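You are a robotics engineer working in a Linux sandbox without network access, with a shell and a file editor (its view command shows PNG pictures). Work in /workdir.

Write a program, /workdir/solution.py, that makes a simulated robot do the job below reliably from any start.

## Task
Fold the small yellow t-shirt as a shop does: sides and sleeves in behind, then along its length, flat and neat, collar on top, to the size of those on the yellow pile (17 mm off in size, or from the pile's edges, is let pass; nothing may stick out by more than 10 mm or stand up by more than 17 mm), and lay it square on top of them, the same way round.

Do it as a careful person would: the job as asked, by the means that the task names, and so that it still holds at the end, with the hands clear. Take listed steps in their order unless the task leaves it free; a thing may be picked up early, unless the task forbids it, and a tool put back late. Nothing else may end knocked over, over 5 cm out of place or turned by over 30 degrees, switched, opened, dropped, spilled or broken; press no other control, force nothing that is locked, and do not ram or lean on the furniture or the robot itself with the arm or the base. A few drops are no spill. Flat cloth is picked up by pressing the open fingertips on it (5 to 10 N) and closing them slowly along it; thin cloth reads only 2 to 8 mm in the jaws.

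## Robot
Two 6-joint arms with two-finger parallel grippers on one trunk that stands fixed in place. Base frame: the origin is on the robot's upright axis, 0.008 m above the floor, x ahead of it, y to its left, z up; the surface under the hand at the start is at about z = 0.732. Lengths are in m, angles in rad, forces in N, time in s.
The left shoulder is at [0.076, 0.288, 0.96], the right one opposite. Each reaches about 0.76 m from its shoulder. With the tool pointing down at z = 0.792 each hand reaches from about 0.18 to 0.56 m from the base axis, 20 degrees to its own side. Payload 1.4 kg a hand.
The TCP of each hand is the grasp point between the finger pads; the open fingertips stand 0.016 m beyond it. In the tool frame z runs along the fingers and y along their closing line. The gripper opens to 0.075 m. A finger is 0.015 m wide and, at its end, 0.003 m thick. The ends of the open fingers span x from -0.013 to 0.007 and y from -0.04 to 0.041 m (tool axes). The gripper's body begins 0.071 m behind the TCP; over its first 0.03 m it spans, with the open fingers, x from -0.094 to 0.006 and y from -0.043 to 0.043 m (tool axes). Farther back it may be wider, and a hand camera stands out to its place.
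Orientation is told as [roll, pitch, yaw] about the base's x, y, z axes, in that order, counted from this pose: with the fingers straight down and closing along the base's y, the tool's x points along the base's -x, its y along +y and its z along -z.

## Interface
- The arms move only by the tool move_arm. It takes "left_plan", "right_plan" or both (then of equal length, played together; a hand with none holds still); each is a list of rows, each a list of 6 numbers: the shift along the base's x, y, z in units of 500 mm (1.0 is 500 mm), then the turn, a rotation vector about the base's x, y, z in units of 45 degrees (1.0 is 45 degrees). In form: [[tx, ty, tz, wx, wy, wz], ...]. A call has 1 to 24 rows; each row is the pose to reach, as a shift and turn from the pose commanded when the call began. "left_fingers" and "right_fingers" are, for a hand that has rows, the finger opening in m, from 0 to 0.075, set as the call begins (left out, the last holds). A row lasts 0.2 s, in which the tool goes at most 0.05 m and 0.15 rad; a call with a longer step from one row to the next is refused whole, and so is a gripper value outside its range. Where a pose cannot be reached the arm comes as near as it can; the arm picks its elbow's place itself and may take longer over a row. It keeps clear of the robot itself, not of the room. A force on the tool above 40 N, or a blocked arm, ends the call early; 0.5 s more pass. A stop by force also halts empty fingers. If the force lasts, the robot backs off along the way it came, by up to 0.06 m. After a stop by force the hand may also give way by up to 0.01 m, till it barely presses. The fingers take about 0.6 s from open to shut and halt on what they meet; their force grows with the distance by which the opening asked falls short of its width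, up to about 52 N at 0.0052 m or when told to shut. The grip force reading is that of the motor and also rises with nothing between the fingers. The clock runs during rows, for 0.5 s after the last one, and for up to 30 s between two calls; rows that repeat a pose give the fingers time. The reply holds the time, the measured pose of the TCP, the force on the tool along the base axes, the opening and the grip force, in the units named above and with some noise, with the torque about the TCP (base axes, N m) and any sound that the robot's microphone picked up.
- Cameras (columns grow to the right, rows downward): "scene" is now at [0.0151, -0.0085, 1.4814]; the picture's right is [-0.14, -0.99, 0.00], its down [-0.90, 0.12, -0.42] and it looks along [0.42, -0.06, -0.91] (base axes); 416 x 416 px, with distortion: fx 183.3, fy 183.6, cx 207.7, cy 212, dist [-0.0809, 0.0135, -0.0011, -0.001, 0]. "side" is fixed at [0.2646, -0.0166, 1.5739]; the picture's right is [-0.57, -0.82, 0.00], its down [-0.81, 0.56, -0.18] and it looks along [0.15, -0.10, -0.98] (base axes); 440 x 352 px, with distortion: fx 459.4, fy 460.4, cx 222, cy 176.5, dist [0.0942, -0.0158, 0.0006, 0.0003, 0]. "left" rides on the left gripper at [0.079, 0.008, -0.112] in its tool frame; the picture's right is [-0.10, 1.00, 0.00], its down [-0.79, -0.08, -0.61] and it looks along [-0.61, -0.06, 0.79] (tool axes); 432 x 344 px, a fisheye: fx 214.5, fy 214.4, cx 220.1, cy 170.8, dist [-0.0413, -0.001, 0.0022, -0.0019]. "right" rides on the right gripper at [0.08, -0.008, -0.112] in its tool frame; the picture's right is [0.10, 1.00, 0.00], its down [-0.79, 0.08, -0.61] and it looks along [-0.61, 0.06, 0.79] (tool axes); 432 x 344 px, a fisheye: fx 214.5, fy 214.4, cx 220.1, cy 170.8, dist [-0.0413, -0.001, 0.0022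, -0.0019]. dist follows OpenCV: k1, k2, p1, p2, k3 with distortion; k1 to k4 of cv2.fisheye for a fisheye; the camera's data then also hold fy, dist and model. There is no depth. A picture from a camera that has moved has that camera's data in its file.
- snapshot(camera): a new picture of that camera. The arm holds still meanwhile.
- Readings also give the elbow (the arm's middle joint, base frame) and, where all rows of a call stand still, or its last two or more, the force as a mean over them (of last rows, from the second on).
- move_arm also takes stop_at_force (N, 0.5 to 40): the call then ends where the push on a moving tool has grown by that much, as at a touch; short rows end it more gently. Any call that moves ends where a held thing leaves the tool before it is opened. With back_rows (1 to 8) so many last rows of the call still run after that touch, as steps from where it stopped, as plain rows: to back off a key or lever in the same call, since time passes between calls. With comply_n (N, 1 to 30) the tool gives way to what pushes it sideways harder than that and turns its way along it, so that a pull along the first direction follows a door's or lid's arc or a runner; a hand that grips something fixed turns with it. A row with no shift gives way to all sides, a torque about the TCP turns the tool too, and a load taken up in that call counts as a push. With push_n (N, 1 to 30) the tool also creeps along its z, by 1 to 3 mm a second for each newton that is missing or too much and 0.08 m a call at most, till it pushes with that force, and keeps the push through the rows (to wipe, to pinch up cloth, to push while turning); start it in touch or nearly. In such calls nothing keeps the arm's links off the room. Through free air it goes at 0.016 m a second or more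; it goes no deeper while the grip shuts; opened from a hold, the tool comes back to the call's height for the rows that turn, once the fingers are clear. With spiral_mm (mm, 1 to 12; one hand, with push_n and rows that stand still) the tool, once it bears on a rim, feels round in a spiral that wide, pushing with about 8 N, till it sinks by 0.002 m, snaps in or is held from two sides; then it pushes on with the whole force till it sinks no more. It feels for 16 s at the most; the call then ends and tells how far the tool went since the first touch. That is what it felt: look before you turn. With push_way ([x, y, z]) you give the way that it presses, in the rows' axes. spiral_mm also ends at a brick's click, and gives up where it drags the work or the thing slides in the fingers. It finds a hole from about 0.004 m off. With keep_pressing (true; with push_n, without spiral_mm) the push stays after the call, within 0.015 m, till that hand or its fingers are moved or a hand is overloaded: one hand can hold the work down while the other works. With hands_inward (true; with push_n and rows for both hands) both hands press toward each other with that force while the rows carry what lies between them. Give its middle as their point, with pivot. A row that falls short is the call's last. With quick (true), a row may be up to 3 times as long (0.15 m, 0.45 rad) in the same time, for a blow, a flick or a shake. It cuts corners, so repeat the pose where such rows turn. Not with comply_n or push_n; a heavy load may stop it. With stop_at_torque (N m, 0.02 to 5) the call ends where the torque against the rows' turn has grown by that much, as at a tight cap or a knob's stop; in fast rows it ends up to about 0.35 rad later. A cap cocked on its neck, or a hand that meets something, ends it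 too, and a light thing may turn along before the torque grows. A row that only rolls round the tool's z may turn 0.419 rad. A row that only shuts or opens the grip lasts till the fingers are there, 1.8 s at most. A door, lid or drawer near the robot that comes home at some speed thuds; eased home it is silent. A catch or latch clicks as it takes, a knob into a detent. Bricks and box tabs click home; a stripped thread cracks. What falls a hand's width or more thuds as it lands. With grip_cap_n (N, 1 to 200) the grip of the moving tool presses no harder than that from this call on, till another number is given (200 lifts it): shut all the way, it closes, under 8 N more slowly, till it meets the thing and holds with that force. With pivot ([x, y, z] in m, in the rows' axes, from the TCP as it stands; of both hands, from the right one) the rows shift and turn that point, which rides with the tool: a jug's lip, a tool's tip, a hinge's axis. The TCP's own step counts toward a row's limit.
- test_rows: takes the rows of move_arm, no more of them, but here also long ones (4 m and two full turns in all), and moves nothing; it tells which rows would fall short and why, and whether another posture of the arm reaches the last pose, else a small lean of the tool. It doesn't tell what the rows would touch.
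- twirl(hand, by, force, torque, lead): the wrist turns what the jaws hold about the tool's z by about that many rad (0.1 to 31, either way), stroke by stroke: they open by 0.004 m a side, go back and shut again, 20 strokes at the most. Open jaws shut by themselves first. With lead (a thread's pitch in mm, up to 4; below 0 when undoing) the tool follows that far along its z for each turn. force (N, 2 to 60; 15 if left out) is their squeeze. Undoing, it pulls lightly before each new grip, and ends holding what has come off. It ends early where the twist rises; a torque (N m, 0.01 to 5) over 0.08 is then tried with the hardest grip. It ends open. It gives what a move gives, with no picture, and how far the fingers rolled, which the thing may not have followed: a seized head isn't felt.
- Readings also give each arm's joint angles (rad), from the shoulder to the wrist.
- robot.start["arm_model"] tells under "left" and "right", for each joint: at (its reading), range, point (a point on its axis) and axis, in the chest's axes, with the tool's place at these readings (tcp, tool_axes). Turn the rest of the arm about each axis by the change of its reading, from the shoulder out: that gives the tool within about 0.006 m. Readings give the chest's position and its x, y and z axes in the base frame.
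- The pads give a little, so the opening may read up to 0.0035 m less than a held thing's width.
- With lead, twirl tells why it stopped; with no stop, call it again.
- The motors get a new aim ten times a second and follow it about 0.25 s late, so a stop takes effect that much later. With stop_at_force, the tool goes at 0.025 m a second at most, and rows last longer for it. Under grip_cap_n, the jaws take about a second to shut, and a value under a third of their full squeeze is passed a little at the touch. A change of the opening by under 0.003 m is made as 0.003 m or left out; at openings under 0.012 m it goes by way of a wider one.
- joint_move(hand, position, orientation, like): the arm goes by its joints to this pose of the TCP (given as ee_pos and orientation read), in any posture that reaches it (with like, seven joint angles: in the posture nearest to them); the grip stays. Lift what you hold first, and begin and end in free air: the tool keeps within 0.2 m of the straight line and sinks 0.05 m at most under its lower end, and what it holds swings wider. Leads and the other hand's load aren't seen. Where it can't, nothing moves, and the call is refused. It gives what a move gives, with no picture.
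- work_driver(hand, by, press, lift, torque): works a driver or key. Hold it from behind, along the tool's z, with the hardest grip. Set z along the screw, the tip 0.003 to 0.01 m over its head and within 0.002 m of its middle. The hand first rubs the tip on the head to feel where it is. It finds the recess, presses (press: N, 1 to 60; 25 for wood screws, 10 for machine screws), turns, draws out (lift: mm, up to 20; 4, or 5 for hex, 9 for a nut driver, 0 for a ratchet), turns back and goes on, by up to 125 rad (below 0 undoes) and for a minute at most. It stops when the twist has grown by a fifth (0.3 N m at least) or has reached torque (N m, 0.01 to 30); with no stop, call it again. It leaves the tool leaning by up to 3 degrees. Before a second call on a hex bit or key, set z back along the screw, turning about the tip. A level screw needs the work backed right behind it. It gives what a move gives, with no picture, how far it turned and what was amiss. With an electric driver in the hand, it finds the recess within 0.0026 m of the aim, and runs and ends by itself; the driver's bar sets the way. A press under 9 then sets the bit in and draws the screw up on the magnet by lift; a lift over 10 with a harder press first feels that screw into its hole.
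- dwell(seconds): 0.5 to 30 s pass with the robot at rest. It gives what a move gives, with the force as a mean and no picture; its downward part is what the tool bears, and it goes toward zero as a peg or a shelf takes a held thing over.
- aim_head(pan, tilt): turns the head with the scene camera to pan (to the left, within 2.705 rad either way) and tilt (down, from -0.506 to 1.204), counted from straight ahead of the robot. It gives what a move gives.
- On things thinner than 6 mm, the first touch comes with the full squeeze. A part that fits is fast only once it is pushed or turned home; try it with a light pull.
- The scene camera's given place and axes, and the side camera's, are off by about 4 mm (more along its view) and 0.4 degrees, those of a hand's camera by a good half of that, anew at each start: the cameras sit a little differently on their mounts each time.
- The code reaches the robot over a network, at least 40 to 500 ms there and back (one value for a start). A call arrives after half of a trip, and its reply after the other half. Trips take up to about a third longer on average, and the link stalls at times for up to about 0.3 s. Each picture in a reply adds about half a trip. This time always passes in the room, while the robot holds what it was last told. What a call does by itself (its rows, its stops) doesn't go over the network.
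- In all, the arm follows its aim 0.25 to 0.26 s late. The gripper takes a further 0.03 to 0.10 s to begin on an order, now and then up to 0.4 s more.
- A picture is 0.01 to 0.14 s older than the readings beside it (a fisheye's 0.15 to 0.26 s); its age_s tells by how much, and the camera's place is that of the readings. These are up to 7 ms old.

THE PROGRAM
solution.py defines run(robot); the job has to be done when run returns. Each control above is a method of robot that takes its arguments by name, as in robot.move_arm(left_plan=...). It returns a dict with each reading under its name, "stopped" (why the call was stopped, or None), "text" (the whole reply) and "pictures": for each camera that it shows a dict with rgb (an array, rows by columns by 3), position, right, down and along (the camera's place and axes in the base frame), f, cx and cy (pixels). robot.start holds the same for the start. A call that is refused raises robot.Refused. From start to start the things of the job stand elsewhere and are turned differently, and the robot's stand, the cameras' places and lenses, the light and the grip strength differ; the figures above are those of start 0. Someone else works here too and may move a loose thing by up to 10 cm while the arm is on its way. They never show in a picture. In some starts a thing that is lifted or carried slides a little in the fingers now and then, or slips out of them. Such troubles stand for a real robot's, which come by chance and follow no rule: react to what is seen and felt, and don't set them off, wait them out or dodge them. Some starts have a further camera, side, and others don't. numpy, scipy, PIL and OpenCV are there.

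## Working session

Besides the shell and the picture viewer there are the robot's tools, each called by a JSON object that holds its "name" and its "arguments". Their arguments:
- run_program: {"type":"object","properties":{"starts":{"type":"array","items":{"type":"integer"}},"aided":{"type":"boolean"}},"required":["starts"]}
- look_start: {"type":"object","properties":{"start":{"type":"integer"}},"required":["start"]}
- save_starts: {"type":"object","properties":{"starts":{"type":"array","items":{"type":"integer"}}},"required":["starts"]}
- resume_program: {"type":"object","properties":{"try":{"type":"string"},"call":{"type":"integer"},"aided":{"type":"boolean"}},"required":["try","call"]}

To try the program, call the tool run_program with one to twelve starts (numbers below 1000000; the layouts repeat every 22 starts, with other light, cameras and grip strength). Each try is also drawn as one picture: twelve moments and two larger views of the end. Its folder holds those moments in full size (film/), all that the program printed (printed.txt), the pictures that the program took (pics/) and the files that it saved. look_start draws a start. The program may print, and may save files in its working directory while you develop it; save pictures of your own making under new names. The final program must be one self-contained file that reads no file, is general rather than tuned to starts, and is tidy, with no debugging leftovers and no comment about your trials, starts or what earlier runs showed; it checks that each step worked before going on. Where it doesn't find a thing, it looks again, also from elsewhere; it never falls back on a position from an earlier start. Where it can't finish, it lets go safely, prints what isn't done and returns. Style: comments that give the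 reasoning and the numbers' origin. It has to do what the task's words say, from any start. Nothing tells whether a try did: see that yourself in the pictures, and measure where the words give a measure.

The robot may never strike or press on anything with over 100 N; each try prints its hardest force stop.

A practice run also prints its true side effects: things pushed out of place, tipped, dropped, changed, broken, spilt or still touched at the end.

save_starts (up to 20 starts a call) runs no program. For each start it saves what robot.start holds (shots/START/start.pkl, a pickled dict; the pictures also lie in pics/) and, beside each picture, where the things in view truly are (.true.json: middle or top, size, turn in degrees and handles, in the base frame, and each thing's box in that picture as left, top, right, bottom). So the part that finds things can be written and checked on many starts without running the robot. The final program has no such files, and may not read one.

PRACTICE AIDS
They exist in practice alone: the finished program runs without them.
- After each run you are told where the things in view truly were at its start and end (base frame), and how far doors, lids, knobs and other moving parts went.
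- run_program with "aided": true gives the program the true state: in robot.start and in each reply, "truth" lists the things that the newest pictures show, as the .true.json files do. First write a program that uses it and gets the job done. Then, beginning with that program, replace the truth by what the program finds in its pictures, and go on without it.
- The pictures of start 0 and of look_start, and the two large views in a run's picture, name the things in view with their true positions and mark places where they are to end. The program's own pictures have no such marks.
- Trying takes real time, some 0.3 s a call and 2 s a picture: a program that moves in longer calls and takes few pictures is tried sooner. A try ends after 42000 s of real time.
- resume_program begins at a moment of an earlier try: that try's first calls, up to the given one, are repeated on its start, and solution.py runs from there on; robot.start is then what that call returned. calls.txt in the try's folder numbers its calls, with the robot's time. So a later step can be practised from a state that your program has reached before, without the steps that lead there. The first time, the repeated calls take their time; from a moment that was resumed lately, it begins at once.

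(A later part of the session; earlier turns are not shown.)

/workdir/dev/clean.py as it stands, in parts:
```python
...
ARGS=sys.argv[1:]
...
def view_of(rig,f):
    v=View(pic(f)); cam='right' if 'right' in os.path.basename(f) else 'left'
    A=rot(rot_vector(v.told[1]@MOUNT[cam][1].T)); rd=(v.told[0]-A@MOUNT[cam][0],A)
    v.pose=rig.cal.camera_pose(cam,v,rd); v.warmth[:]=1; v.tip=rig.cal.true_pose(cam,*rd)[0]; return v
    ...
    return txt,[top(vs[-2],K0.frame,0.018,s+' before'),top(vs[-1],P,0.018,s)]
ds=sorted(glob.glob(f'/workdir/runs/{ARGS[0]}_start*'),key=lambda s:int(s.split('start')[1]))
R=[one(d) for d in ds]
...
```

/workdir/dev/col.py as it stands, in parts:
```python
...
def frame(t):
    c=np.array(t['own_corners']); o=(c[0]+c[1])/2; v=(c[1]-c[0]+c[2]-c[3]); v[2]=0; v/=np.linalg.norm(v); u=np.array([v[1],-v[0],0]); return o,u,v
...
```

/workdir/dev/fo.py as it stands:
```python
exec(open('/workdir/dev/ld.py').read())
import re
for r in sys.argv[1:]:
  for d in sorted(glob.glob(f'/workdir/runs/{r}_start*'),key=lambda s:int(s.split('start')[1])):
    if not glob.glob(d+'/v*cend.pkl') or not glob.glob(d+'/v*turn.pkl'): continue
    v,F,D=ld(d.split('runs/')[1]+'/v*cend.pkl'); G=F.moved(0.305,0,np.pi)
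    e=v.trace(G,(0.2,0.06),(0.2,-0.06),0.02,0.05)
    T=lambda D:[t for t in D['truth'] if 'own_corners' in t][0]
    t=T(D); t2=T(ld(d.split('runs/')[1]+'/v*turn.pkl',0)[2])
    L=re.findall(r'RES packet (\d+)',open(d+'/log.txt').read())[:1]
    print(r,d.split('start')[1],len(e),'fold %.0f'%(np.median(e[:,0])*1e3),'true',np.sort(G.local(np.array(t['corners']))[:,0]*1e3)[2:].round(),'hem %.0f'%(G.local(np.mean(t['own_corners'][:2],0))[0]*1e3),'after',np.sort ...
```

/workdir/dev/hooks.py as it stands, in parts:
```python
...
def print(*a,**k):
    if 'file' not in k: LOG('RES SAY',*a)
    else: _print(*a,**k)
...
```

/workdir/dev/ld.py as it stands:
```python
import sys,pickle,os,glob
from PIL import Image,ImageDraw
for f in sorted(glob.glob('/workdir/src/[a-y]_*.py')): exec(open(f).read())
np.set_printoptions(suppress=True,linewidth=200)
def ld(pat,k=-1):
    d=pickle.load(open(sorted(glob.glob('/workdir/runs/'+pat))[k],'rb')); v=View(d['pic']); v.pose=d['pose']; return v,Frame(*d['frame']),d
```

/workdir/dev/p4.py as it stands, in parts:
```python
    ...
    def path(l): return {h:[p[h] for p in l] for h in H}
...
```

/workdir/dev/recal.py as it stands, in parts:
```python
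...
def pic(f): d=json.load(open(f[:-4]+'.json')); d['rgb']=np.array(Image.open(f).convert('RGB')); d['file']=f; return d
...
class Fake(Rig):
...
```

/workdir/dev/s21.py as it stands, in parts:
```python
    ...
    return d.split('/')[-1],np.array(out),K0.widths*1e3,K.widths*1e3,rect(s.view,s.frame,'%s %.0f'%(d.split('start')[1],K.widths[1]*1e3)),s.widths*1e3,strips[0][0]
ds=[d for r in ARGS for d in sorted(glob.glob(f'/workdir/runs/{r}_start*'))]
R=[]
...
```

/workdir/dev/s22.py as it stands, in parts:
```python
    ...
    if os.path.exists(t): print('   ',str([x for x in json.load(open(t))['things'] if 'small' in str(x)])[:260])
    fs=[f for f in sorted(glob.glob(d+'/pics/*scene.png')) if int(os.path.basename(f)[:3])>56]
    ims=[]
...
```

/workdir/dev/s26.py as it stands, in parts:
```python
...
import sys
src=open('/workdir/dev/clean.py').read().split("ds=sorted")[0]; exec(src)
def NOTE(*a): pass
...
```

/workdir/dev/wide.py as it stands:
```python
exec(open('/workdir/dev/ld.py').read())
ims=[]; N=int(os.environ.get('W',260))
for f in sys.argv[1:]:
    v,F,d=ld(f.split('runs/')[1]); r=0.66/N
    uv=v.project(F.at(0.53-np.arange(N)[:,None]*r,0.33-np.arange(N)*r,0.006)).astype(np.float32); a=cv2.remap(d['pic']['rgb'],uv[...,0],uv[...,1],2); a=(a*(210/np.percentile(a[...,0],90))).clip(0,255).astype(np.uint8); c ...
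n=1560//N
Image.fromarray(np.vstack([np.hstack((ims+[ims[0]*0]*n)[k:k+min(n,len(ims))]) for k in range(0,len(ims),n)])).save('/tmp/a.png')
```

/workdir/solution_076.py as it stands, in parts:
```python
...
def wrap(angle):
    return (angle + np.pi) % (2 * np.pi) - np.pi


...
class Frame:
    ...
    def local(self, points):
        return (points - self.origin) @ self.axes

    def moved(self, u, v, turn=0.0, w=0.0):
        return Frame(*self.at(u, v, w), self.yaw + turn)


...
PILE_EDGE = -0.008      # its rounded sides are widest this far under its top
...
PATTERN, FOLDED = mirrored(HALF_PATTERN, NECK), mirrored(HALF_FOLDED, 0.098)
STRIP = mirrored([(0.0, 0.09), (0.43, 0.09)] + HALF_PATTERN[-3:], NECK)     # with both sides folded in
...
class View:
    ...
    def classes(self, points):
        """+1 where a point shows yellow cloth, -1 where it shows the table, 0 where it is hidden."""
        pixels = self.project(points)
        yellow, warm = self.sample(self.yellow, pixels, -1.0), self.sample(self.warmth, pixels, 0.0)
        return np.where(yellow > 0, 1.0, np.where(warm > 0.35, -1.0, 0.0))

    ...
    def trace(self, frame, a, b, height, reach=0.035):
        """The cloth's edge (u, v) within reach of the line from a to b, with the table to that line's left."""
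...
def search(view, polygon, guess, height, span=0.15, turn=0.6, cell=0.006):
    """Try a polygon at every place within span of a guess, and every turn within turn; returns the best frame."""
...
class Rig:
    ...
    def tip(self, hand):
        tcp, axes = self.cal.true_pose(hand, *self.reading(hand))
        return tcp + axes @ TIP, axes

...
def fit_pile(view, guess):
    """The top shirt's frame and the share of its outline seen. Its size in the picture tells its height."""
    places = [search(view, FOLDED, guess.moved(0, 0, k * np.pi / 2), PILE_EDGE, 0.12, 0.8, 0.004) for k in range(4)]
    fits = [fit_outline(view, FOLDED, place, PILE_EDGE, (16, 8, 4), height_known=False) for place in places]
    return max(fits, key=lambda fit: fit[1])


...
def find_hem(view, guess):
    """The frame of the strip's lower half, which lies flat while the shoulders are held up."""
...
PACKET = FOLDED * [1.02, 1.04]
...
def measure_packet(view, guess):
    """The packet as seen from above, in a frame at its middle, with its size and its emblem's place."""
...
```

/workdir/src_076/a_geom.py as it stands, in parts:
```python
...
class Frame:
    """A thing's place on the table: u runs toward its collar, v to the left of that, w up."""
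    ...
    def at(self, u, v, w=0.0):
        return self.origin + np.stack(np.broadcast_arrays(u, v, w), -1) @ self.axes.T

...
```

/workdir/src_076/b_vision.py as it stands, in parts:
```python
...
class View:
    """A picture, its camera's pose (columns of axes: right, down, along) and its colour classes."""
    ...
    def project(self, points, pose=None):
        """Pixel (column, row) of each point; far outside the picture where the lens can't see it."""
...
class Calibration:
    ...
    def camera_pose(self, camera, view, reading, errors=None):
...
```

View /tmp/a077.png

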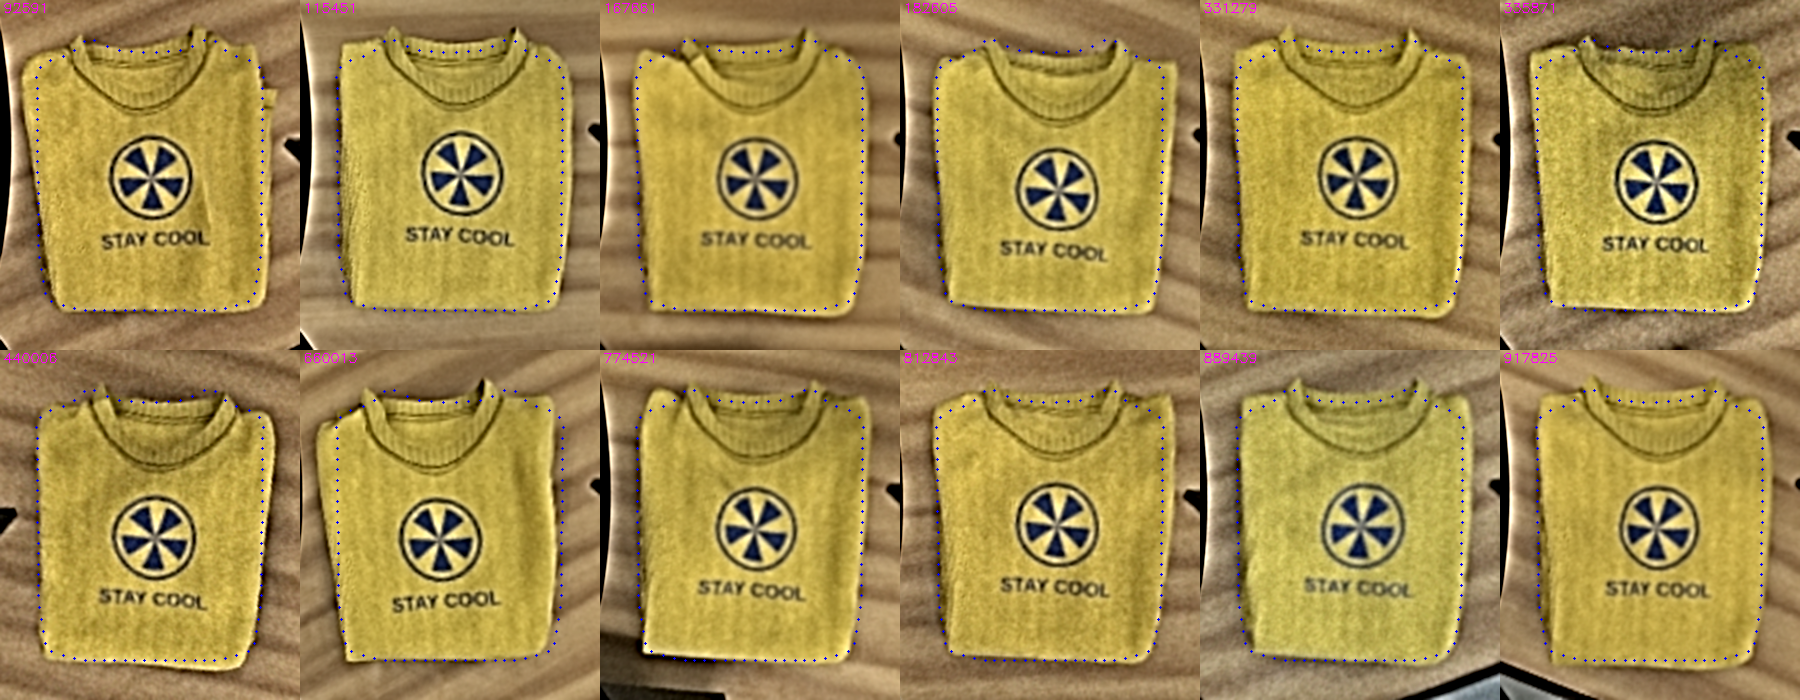

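```bash
cd /workdir; for f in dev/s1[0-9].py dev/s2[0-9].py dev/wide.py dev/psize.py dev/fo.py dev/land.py dev/steer.py dev/top.py; do echo "$f: $(head -1 $f | cut -c1-160)"; done; cat dev/mk.sh dev/hooks.py; cat dev/dbg.py | head -80
```

```text
dev/s10.py: import sys
dev/s11.py: exec(open('/workdir/dev/ld.py').read())
dev/s12.py: exec(open('/workdir/dev/ld.py').read())
dev/s13.py: src=open('/workdir/dev/s12.py').read(); exec(src.replace("__name__=='__main__'","False"))
dev/s14.py: exec(open('/workdir/dev/ld.py').read())
dev/s15.py: exec(open('/workdir/dev/ld.py').read())
dev/s16.py: import sys
dev/s17.py: import sys,glob,pickle,numpy as np
dev/s18.py: """end views of a DEV run in the pile's frame (program's own), with silhouettes"""
dev/s19.py: """margins of the perception thresholds over stored clean tries"""
dev/s20.py: import sys
dev/s21.py: """s21.py RUN...: the strip just before the length fold, against the final width"""
dev/s22.py: """s22.py RUN_START...: rectified scene pictures of the side folds"""
dev/s23.py: import sys
dev/s24.py: import sys
dev/s25.py: """s25.py RUN_START...: per calibration shot, how far a free camera fit moves the fingertips from the model"""
dev/s26.py: """cache the calibration shots of the newest clean tries, two per layout"""
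dev/s27.py: """which extra terms of the arm model lower the misfit"""
dev/s28.py: __name__='x'
dev/s29.py: exec(open('/workdir/dev/ld.py').read())
dev/wide.py: exec(open('/workdir/dev/ld.py').read())
dev/psize.py: exec(open('/workdir/dev/ld.py').read())
dev/fo.py: exec(open('/workdir/dev/ld.py').read())
dev/land.py: """truth before and after the drag, in the frame of the pile's true top shirt: fold corners' u (left,right), v of corners (fold-left, collar-left | fold-right, 
dev/steer.py: """steer.py RUN...: hitch and emblem tracks of the draw, for clean and dev tries -> /tmp/steer.pkl"""
dev/top.py: """top.py files... : any saved views as pictures from above in their frames, with the nominal 189x229 box"""
#!/bin/bash
cd /workdir; cat src/[a-y]_*.py dev/hooks.py "$@" > solution.py; python3 -c "import solution"

# ---- development hooks ----
import os, time, pickle
START=int(os.getcwd().split('start')[-1].split('_')[0]) if 'start' in os.getcwd() else -1
T0=time.time()
def LOG(*a):
    with open('log.txt','a') as f: print(*a,file=f)
np.set_printoptions(suppress=True,linewidth=200)
CTX={'frame':None,'tag':'','n':0,'calls':0}
_play=Rig.play
def play(s,paths,fingers=None,**o):
    r=_play(s,paths,fingers,**o)
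    F=CTX['frame']
    ex={k:v for k,v in s.reply.items() if isinstance(v,str) and k not in('text','stopped','stops so far')}
    if ex: LOG('   EXTRA',ex)
    if F is not None:
        for h in paths:
            p,R=s.reading(h)
            LOG(f"{CTX['tag']:8s} t={s.reply['t']:.1f} rt={time.time()-T0:.0f} {h[0]} tip={(F.local(s.tip(h)[0])*1e3).round(1)} lag={((p-s.asked[h][0])*1e3).round(1)} {np.degrees(rot_vector(R@s.asked[h][1].T)).round(1)} F={s.reply[h+'_ft_force']} gap={s.gap(h)*1e3:.1f} gf={s.reply[h+'_finger_force']} m={inverse(h,p,R)[1].min():.2f} {r or ''}")
    return r
Rig.play=play
def look(s,camera='scene'):
    r=s.robot.snapshot(camera=camera); view=View(r['pictures'][camera])
    view.pose=s.cal.camera_pose(camera,view,s.reading(camera) if camera in HANDS else None) if camera!='side' else view.told
    F=CTX['frame']; CTX['truth']=[t for t in r.get('truth') or [] if 'own_corners' in t]
    if F is not None:
        CTX['n']+=1
        pickle.dump(dict(pic=r['pictures'][camera],pose=view.pose,frame=(*F.origin,F.yaw),truth=r.get('truth'),tips={h:s.tip(h) for h in HANDS}),open(f"v{CTX['n']:02d}_{camera}_{CTX['tag']}.pkl",'wb'))
        if r.get('truth') and camera=='scene':
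            for t in r['truth']:
                if 'own_corners' in t: LOG('   truth',(F.local(np.array(t['own_corners']+[t['neck']]))*1e3).round().astype(int).tolist(),'top',round((t['top_z']-F.origin[2])*1e3))
    return view
Rig.look=look
def tag(t): CTX['tag']=t
def save_state(rig,name,**kw):
    os.makedirs('/workdir/state',exist_ok=True)
    pickle.dump(dict(errors=rig.cal.errors,table=rig.cal.table,asked=rig.asked,t=rig.reply['t'],**kw),open(name+'.state','wb')); LOG('STATE',name,rig.reply['t'])
_calibrate=calibrate
def calibrate(rig):
    fn=f'/workdir/state/cal_{START}.pkl'; CTX['rig']=rig
    if os.path.exists(fn):
        d=pickle.load(open(fn,'rb')); rig.cal.errors,rig.cal.table=d['errors'],d['table']; F=Frame(*d['F']); rig.face(F.at(0.23,0)+[0,-0.1,0])
    else:
        F=_calibrate(rig); LOG('cal',F.origin,F.yaw,rig.reply['t'],time.time()-T0)
        pickle.dump(dict(errors=rig.cal.errors,table=rig.cal.table,F=(*F.origin,F.yaw)),open(fn,'wb'))
    TAG('pile',F)
    return F
import glob,traceback
def fmt(x):
    if isinstance(x,np.ndarray): return '['+' '.join(str(int(round(v))) if np.isfinite(v) else 'nan' for v in x.ravel())+']'
    if isinstance(x,(float,np.floating)): return '%.1f'%x if abs(x)<30 else '%.0f'%x
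    return str(x)
def NOTE(*a): LOG('RES',*map(fmt,a))
def TAG(t,F=None):
    CTX['tag']=t
    if F is not None: CTX['frame']=F
_print=print
def print(*a,**k):
    if 'file' not in k: LOG('RES SAY',*a)
    else: _print(*a,**k)
def saved_frame(run,pat,k=-1): return Frame(*pickle.load(open(sorted(glob.glob(f'/workdir/runs/{run}_start{START}/v*{pat}.pkl'))[k],'rb'))['frame'])
def resume(robot):
    rig=Rig(robot); d=pickle.load(open(f'/workdir/state/cal_{START}.pkl','rb')); rig.cal.errors,rig.cal.table=d['errors'],d['table']; return rig
main=run
def TRACE(): return traceback.format_exc().splitlines()[-1][:150]+' | '+' '.join(l.split(',')[-1].strip()[3:]+':'+l.split(',')[1][6:] for l in traceback.format_exc().splitlines() if l.startswith('  File'))
def after(rig): TAG('laid'); rig.look()
def run(robot):
    globals().update(globals().get('VAR',{}).get(START,{}))
    try: main(robot); after(CTX['rig'])
    except Exception as e: LOG('RES FAIL CRASH',TRACE())
def HEM(F): return F.local(np.array(CTX['truth'][0]['own_corners'][:2]))[:,0]*1e3 if CTX['truth'] else ''
def CORN(F): return F.local(np.array(CTX['truth'][0]['corners']))*1e3 if CTX['truth'] else ''
def TOP(rig): return ([(t['top_z']-rig.pile.origin[2])*1e3 for t in rig.robot.snapshot(camera='right').get('truth') or [] if 'own_corners' in t]+[''])[0]
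import pickle,time
from PIL import Image
exec(open('/workdir/src/a_geom.py').read()); exec(open('/workdir/src/b_vision.py').read().replace("x = fit.x\n","x = fit.x; LOG.append((len(seen),np.median(abs(fit.fun)).round(2),fit.nfev,fit.status))\n"))
ims=[]
for s in (19,41):
    truth,scene,data=pickle.load(open(f'runs/006_start{s}/cal.pkl','rb'))
    cal=Calibration(); shirt,share=search_shirt(View(scene[0]),cal.table)
    for pic in scene[:3]+[d[2] for d in data[:8]]:
        LOG=[]
        v=View(pic); m=cal.match(v,shirt)
        if m is None:
            print([tuple(map(float,l)) for l in LOG])
            im=pic['rgb'].copy()
            for p in v.project(on_table(shirt,PATTERN,0.003)[0]): cv2.circle(im,tuple(np.int32(p)),1,(255,0,0),-1)
            ims.append(cv2.resize(im,(432,344)))
Image.fromarray(np.hstack(ims[:4])).save('/tmp/a.png')
```

```bash
cd /workdir; cat dev/recal.py; for s in 92591 660013; do ls runs/077_start$s/pics/*.png | xargs -n1 basename | tr '\n' ' '; echo; done
```

```text
"""recal.py RUN START : replay the calibration on a try's saved pictures"""
exec(open('/workdir/dev/ld.py').read())
import json
def NOTE(*a): print(*a)
def pic(f): d=json.load(open(f[:-4]+'.json')); d['rgb']=np.array(Image.open(f).convert('RGB')); d['file']=f; return d
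S0=pickle.load(open('/workdir/shots/0/start.pkl','rb')); MOUNT={}
for h in HANDS:
    A=Rotation.from_euler('xyz',S0[h+'_orientation']).as_matrix()@DOWN; p,R=View(S0['pictures'][h]).told; MOUNT[h]=(A.T@(p-S0[h+'_ee_pos']),A.T@R)
class Fake(Rig):
    def __init__(s,d):
        s.files=[f for f in sorted(glob.glob(d+'/pics/*.png')) if '/000_' not in f]; s.cal=Calibration(); s.pile=None; s.rd={}; s.views=[]
    def face(s,p): pass
    def travel(s,*a,**k): pass
    def park(s,*a): pass
    def reading(s,h): return s.rd[h]
    def look(s,camera='scene'):
        while camera not in s.files[0]: s.files.pop(0)
        v=View(pic(s.files.pop(0))); s.views.append(v)
        if camera in HANDS: A=rot(rot_vector(v.told[1]@MOUNT[camera][1].T)); s.rd[camera]=(v.told[0]-A@MOUNT[camera][0],A)
        v.pose=s.cal.camera_pose(camera,v,s.rd.get(camera)); return v
if __name__=='__main__':
    rig=Fake(f'/workdir/runs/{sys.argv[1]}_start{sys.argv[2]}')
    m,so,di=Calibration.match,Calibration.solve,disturbed
    def match(v,s): r=m(v,s); print(os.path.basename(v.lens['file'])[:5],r and len(r[0]),end=' '); return r
    def solve(s,*a): r=so(s,*a); print('misfit %.2f'%r[1]); return r
    def disturbed(*a): print('disturbed',di(*a)); raise KeyError
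    Calibration.match,Calibration.solve=staticmethod(match),solve
    try: calibrate(rig)
    except (KeyError,Trouble): pass
000_left.png 000_right.png 000_scene.png 000_side.png 004_scene.png 006_scene.png 008_scene.png 010_scene.png 012_left.png 015_left.png 017_left.png 020_left.png 022_left.png 025_left.png 027_left.png 029_left.png 033_right.png 036_right.png 038_right.png 040_right.png 043_right.png 045_right.png 048_right.png 050_right.png 053_scene.png 055_scene.png 057_right.png 061_scene.png 066_scene.png 074_scene.png 076_scene.png 078_right.png 084_scene.png 086_scene.png 093_scene.png 094_scene.png 096_scene.png 098_left.png 104_scene.png 106_scene.png 108_scene.png 115_scene.png 118_scene.png 128_scene.png 129_scene.png 132_scene.png 139_scene.png 141_scene.png 147_scene.png 149_scene.png 157_scene.png 161_scene.png 169_scene.png 172_scene.png 179_scene.png 181_scene.png 183_right.png 187_right.png 190_scene.png 192_scene.png 198_right.png 199_scene.png 201_right.png 202_scene.png 204_right.png 205_scene.png 207_right.png 208_scene.png 210_right.png 211_scene.png 213_right.png 214_scene.png 216_right.png 217_scene.png 243_right.png 
000_left.png 000_right.png 000_scene.png 000_side.png 004_scene.png 006_scene.png 008_scene.png 010_scene.png 012_left.png 015_left.png 017_left.png 019_left.png 022_left.png 024_left.png 026_left.png 029_left.png 033_right.png 035_right.png 037_right.png 040_right.png 042_right.png 044_right.png 047_right.png 049_right.png 052_scene.png 054_scene.png 056_right.png 060_scene.png 064_scene.png 072_scene.png 074_scene.png 076_right.png 082_scene.png 084_scene.png 091_scene.png 092_scene.png 094_scene.png 096_left.png 102_scene.png 104_scene.png 111_scene.png 112_scene.png 115_scene.png 122_scene.png 124_scene.png 130_scene.png 132_scene.png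 140_scene.png 143_scene.png 152_scene.png 155_scene.png 162_scene.png 164_scene.png 166_right.png 170_right.png 173_scene.png 175_scene.png 181_right.png 182_scene.png 184_right.png 185_scene.png 187_right.png 188_scene.png 190_right.png 191_scene.png 193_right.png 194_scene.png 196_right.png 197_scene.png 199_right.png 200_scene.png 226_right.png 
```

```bash
cd /workdir; cat > dev/s30.py <<'E'
"""s30.py RUN_START ycentre n n n...: rectified head pictures of a clean try, in the base frame"""
import sys
A=sys.argv[1:]
src=open('/workdir/dev/clean.py').read().split("ds=sorted")[0]; exec(src)
d='/workdir/runs/'+A[0]
rig=Fake(d); rig.cal.errors,rig.cal.table=pickle.load(open(d+'/cal.pkl','rb'))
ims=[]
for n in A[2:]:
    w=View(pic(f'{d}/pics/{int(n):03d}_scene.png')); w.pose=rig.cal.camera_pose('scene',w,None)
    q=0.0014; g=0.78-np.arange(430)*q; hh=float(A[1])+0.25-np.arange(360)*q
    F=Frame(0,0,rig.cal.table,0)
    uv=w.project(F.at(g[:,None],hh,0.010)).astype(np.float32); a=cv2.remap(w.lens['rgb'],uv[...,0],uv[...,1],2).astype(np.float32)
    y=a.mean(2); a=(a+2*(cv2.GaussianBlur(y,(0,0),1)-cv2.GaussianBlur(y,(0,0),6))[...,None]).clip(0,255).astype(np.uint8)
    a[::36,::36]=(0,0,255); a[1::36,::36]=(0,0,255); a[::36,1::36]=(0,0,255);a[1::36,1::36]=(0,0,255)
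    cv2.putText(a,str(n),(3,12),0,0.5,(255,0,255)); ims.append(a)
ims+=[ims[0]*0]*(-len(ims)%5)
Image.fromarray(np.vstack([np.hstack(ims[k:k+5]) for k in range(0,len(ims),5)])).save('/tmp/a.png')
E
python3 dev/s30.py 077_start92591 -0.08 106 108 115 118 128 132 139 141 147 157; cp /tmp/a.png /tmp/a1.png;  python3 dev/s30.py 077_start660013 -0.06 104 111 115 122 124 130 140 152 162 173
```

```text
Traceback (most recent call last):
  File "/workdir/dev/s30.py", line 5, in <module>
    d='/workdir/runs/'+A[0]
      ~~~~~~~~~~~~~~~~^~~~~
numpy._core._exceptions._UFuncNoLoopError: ufunc 'add' did not contain a loop with signature matching types (dtype('<U14'), dtype('float64')) -> None
Traceback (most recent call last):
  File "/workdir/dev/s30.py", line 5, in <module>
    d='/workdir/runs/'+A[0]
      ~~~~~~~~~~~~~~~~^~~~~
numpy._core._exceptions._UFuncNoLoopError: ufunc 'add' did not contain a loop with signature matching types (dtype('<U14'), dtype('float64')) -> None
```

View /tmp/a1.png

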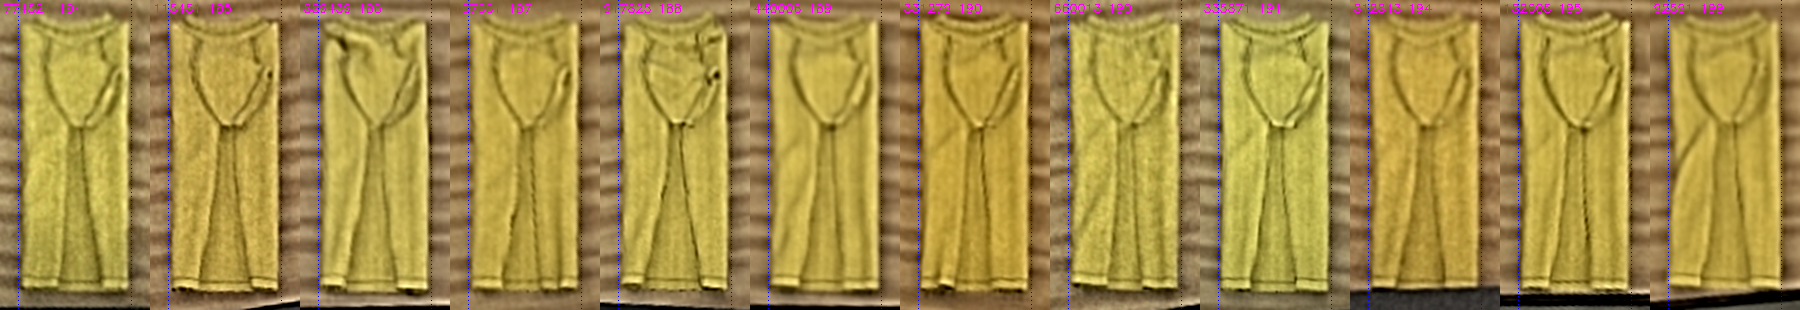

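View /tmp/a.png

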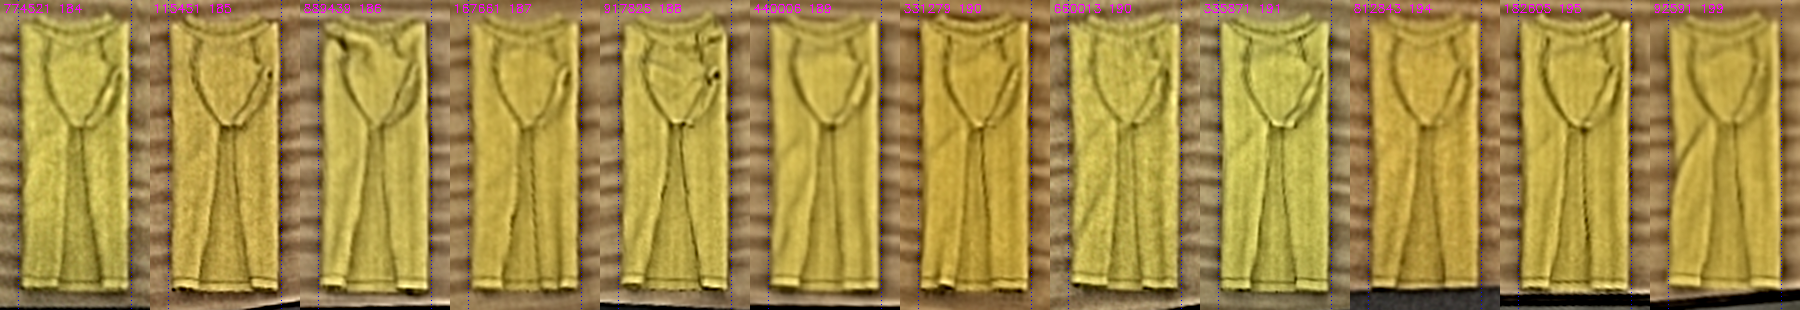

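```bash
cd /workdir; sed -i 's/^A=sys.argv\[1:\]//; s/A\[/ARGS[/g' dev/s30.py
python3 dev/s30.py 077_start92591 -0.08 106 108 115 118 128 132 139 141 147 157; cp /tmp/a.png /tmp/a1.png;  python3 dev/s30.py 077_start660013 -0.06 104 111 115 122 124 130 140 152 162 173
```

```text
(no output)
```

View /tmp/a1.png

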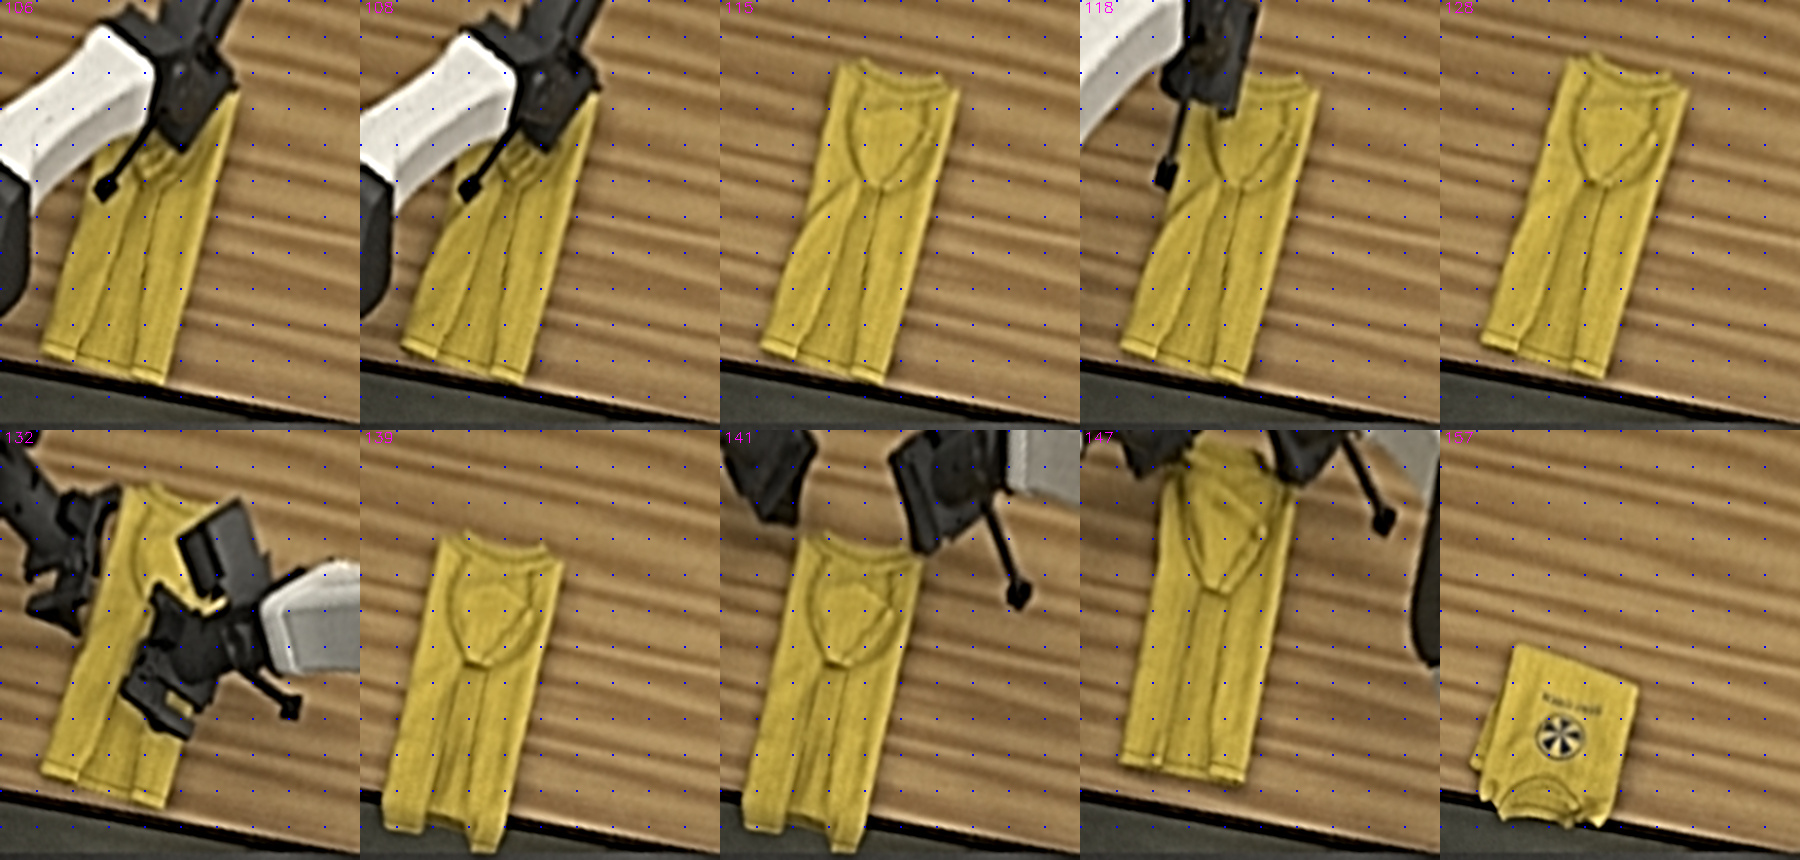

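View /tmp/a.png

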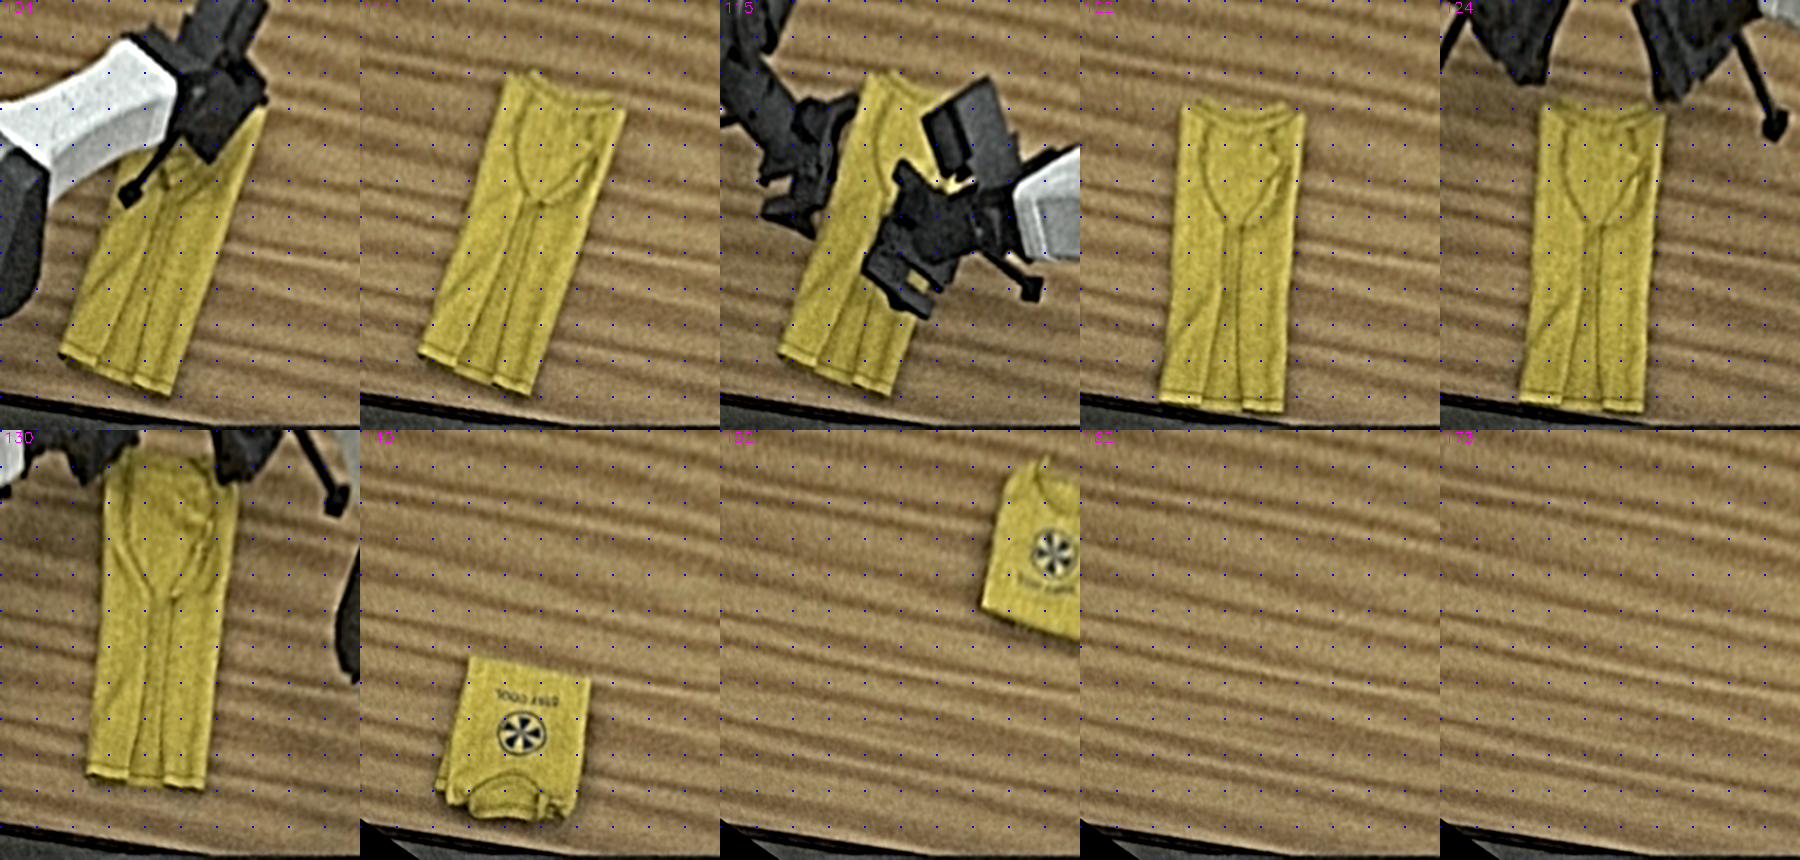

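```bash
cd /workdir; cat > dev/s31.py <<'E'
"""s31.py RUN...: how the lower half moves during the lay-over"""
import sys
src=open('/workdir/dev/clean.py').read().split("ds=sorted")[0]; exec(src)
def NOTE(*a): pass
def scene(rig,f):
    w=View(pic(f)); w.pose=rig.cal.camera_pose('scene',w,None); return w
def one(d):
    c=d+'/s31.pkl'
    if os.path.exists(c): return pickle.load(open(c,'rb'))
    rig=Fake(d); rig.cal.errors,rig.cal.table=pickle.load(open(d+'/cal.pkl','rb'))
    num=lambda f:int(os.path.basename(f)[:3])
    fs=[f for f in sorted(glob.glob(d+'/pics/*.png')) if ('right' in os.path.basename(f) or 'left' in os.path.basename(f)) and num(f)>54]
    vs=[v for v in (view_of(rig,f) for f in fs) if v.tip[2]-rig.cal.table>0.15]
    v=vs[-3]; P,sh=fit_pile(v,search(v,FOLDED,Frame(*v.tip[:2],rig.cal.table+0.04,-1.5),PILE_EDGE,0.25,np.pi/2,0.008))
    K=measure_packet(vs[-1],P)
    K0=measure_packet(vs[-2],search(vs[-2],PACKET,Frame(*vs[-2].tip[:2],rig.cal.table,P.yaw+0.5),0.012,0.25,0.8,0.008))
    S=[f for f in sorted(glob.glob(d+'/pics/*scene.png')) if 80<num(f)<200]; last=None
    for k,f in enumerate(S):
        w=scene(rig,f); g=search(w,STRIP,Frame(0.2,0,rig.cal.table,0),0.008,0.25,0.7,0.008)
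        pts=g.at(*np.meshgrid(np.arange(0.05,0.36,0.01),np.arange(-0.06,0.061,0.01)),0.008); rim=g.at(*np.meshgrid(np.arange(0.1,0.36,0.01),[-0.125,0.125]),0.008)
        if (w.classes(pts)>0).mean()>0.95 and (w.classes(rim)<0).mean()>0.95: last=(k,g,w)
        elif last and k>last[0]+3: break
    k,g,w=last
    hem=w.trace(g,(0,-0.07),(0,0.07),0.005,0.08); g=g.moved(np.median(hem[:,0]) if len(hem)>8 else 0,0)
    H=find_hem(w,find_hem(w,g))
    L=P.local(K.frame.origin)
    r=dict(d=d,files=S[k-2:k+3],H=(*H.origin,H.yaw),k0=(K0.length,*K0.widths,*K0.emblem),k=(K.length,*K.widths,*K.emblem),end=(L[0],L[1],wrap(K.frame.yaw-P.yaw)),errors=rig.cal.errors,table=rig.cal.table)
    pickle.dump(r,open(c,'wb')); return r
def safe(d):
    try: return one(d)
    except Exception as e: print(d,repr(e))
ds=[d for r in ARGS for d in sorted(glob.glob(f'/workdir/runs/{r}_start*'))]
R=[r for r in map(safe,ds) if r]
E
nproc; time (for r in 063 064 065 066 067 069 070 071 076 077; do echo $r; done | OMP_NUM_THREADS=1 xargs -P 4 -n1 python3 dev/s31.py); diff <(sed -n '/^def shoulder_poses/,/^def fold_length/p' solution_063.py) <(sed -n '/^def shoulder_poses/,/^def fold_length/p' solution_076.py); grep -n "^SHOULDER_GOAL" solution_06*.py
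```

```text
2
/workdir/runs/063_start231872 Trouble('the folded shirt does not show its front')
30,32c30,34
<     touch = pinch(rig, strip.view, shoulder_poses(rig, grip, v + 0.02, 0.07, 0, FREE),
<                   shoulder_poses(rig, grip, v, 0.012, 0, LEVEL), shoulder_poses(rig, grip, v, 0.025, 0.05, LOOSE),
<                   SHOULDER_OPENING)
---
>     over, down, lifted = (shoulder_poses(rig, grip, *where)
>                           for where in ((v + 0.02, 0.07, 0, FREE), (v, 0.012, 0, LEVEL), (v, 0.025, 0.05, LOOSE)))
>     if not approach(rig, strip.view, over, SHOULDER_OPENING):
>         return None
>     touch = pinch(rig, over, down, lifted, SHOULDER_OPENING)
solution_060.py:1113:SHOULDER_GOAL = np.array([-0.023, -0.009])
solution_061.py:1113:SHOULDER_GOAL = np.array([-0.023, -0.009])
solution_062.py:1113:SHOULDER_GOAL = np.array([-0.023, -0.009])
solution_063.py:1113:SHOULDER_GOAL = np.array([-0.023, -0.009])
solution_065.py:1113:SHOULDER_GOAL = np.array([-0.023, -0.009])
solution_069.py:1113:SHOULDER_GOAL = np.array([-0.023, -0.009])
real	0m45.977s
user	1m28.507s
sys	0m2.320s
```

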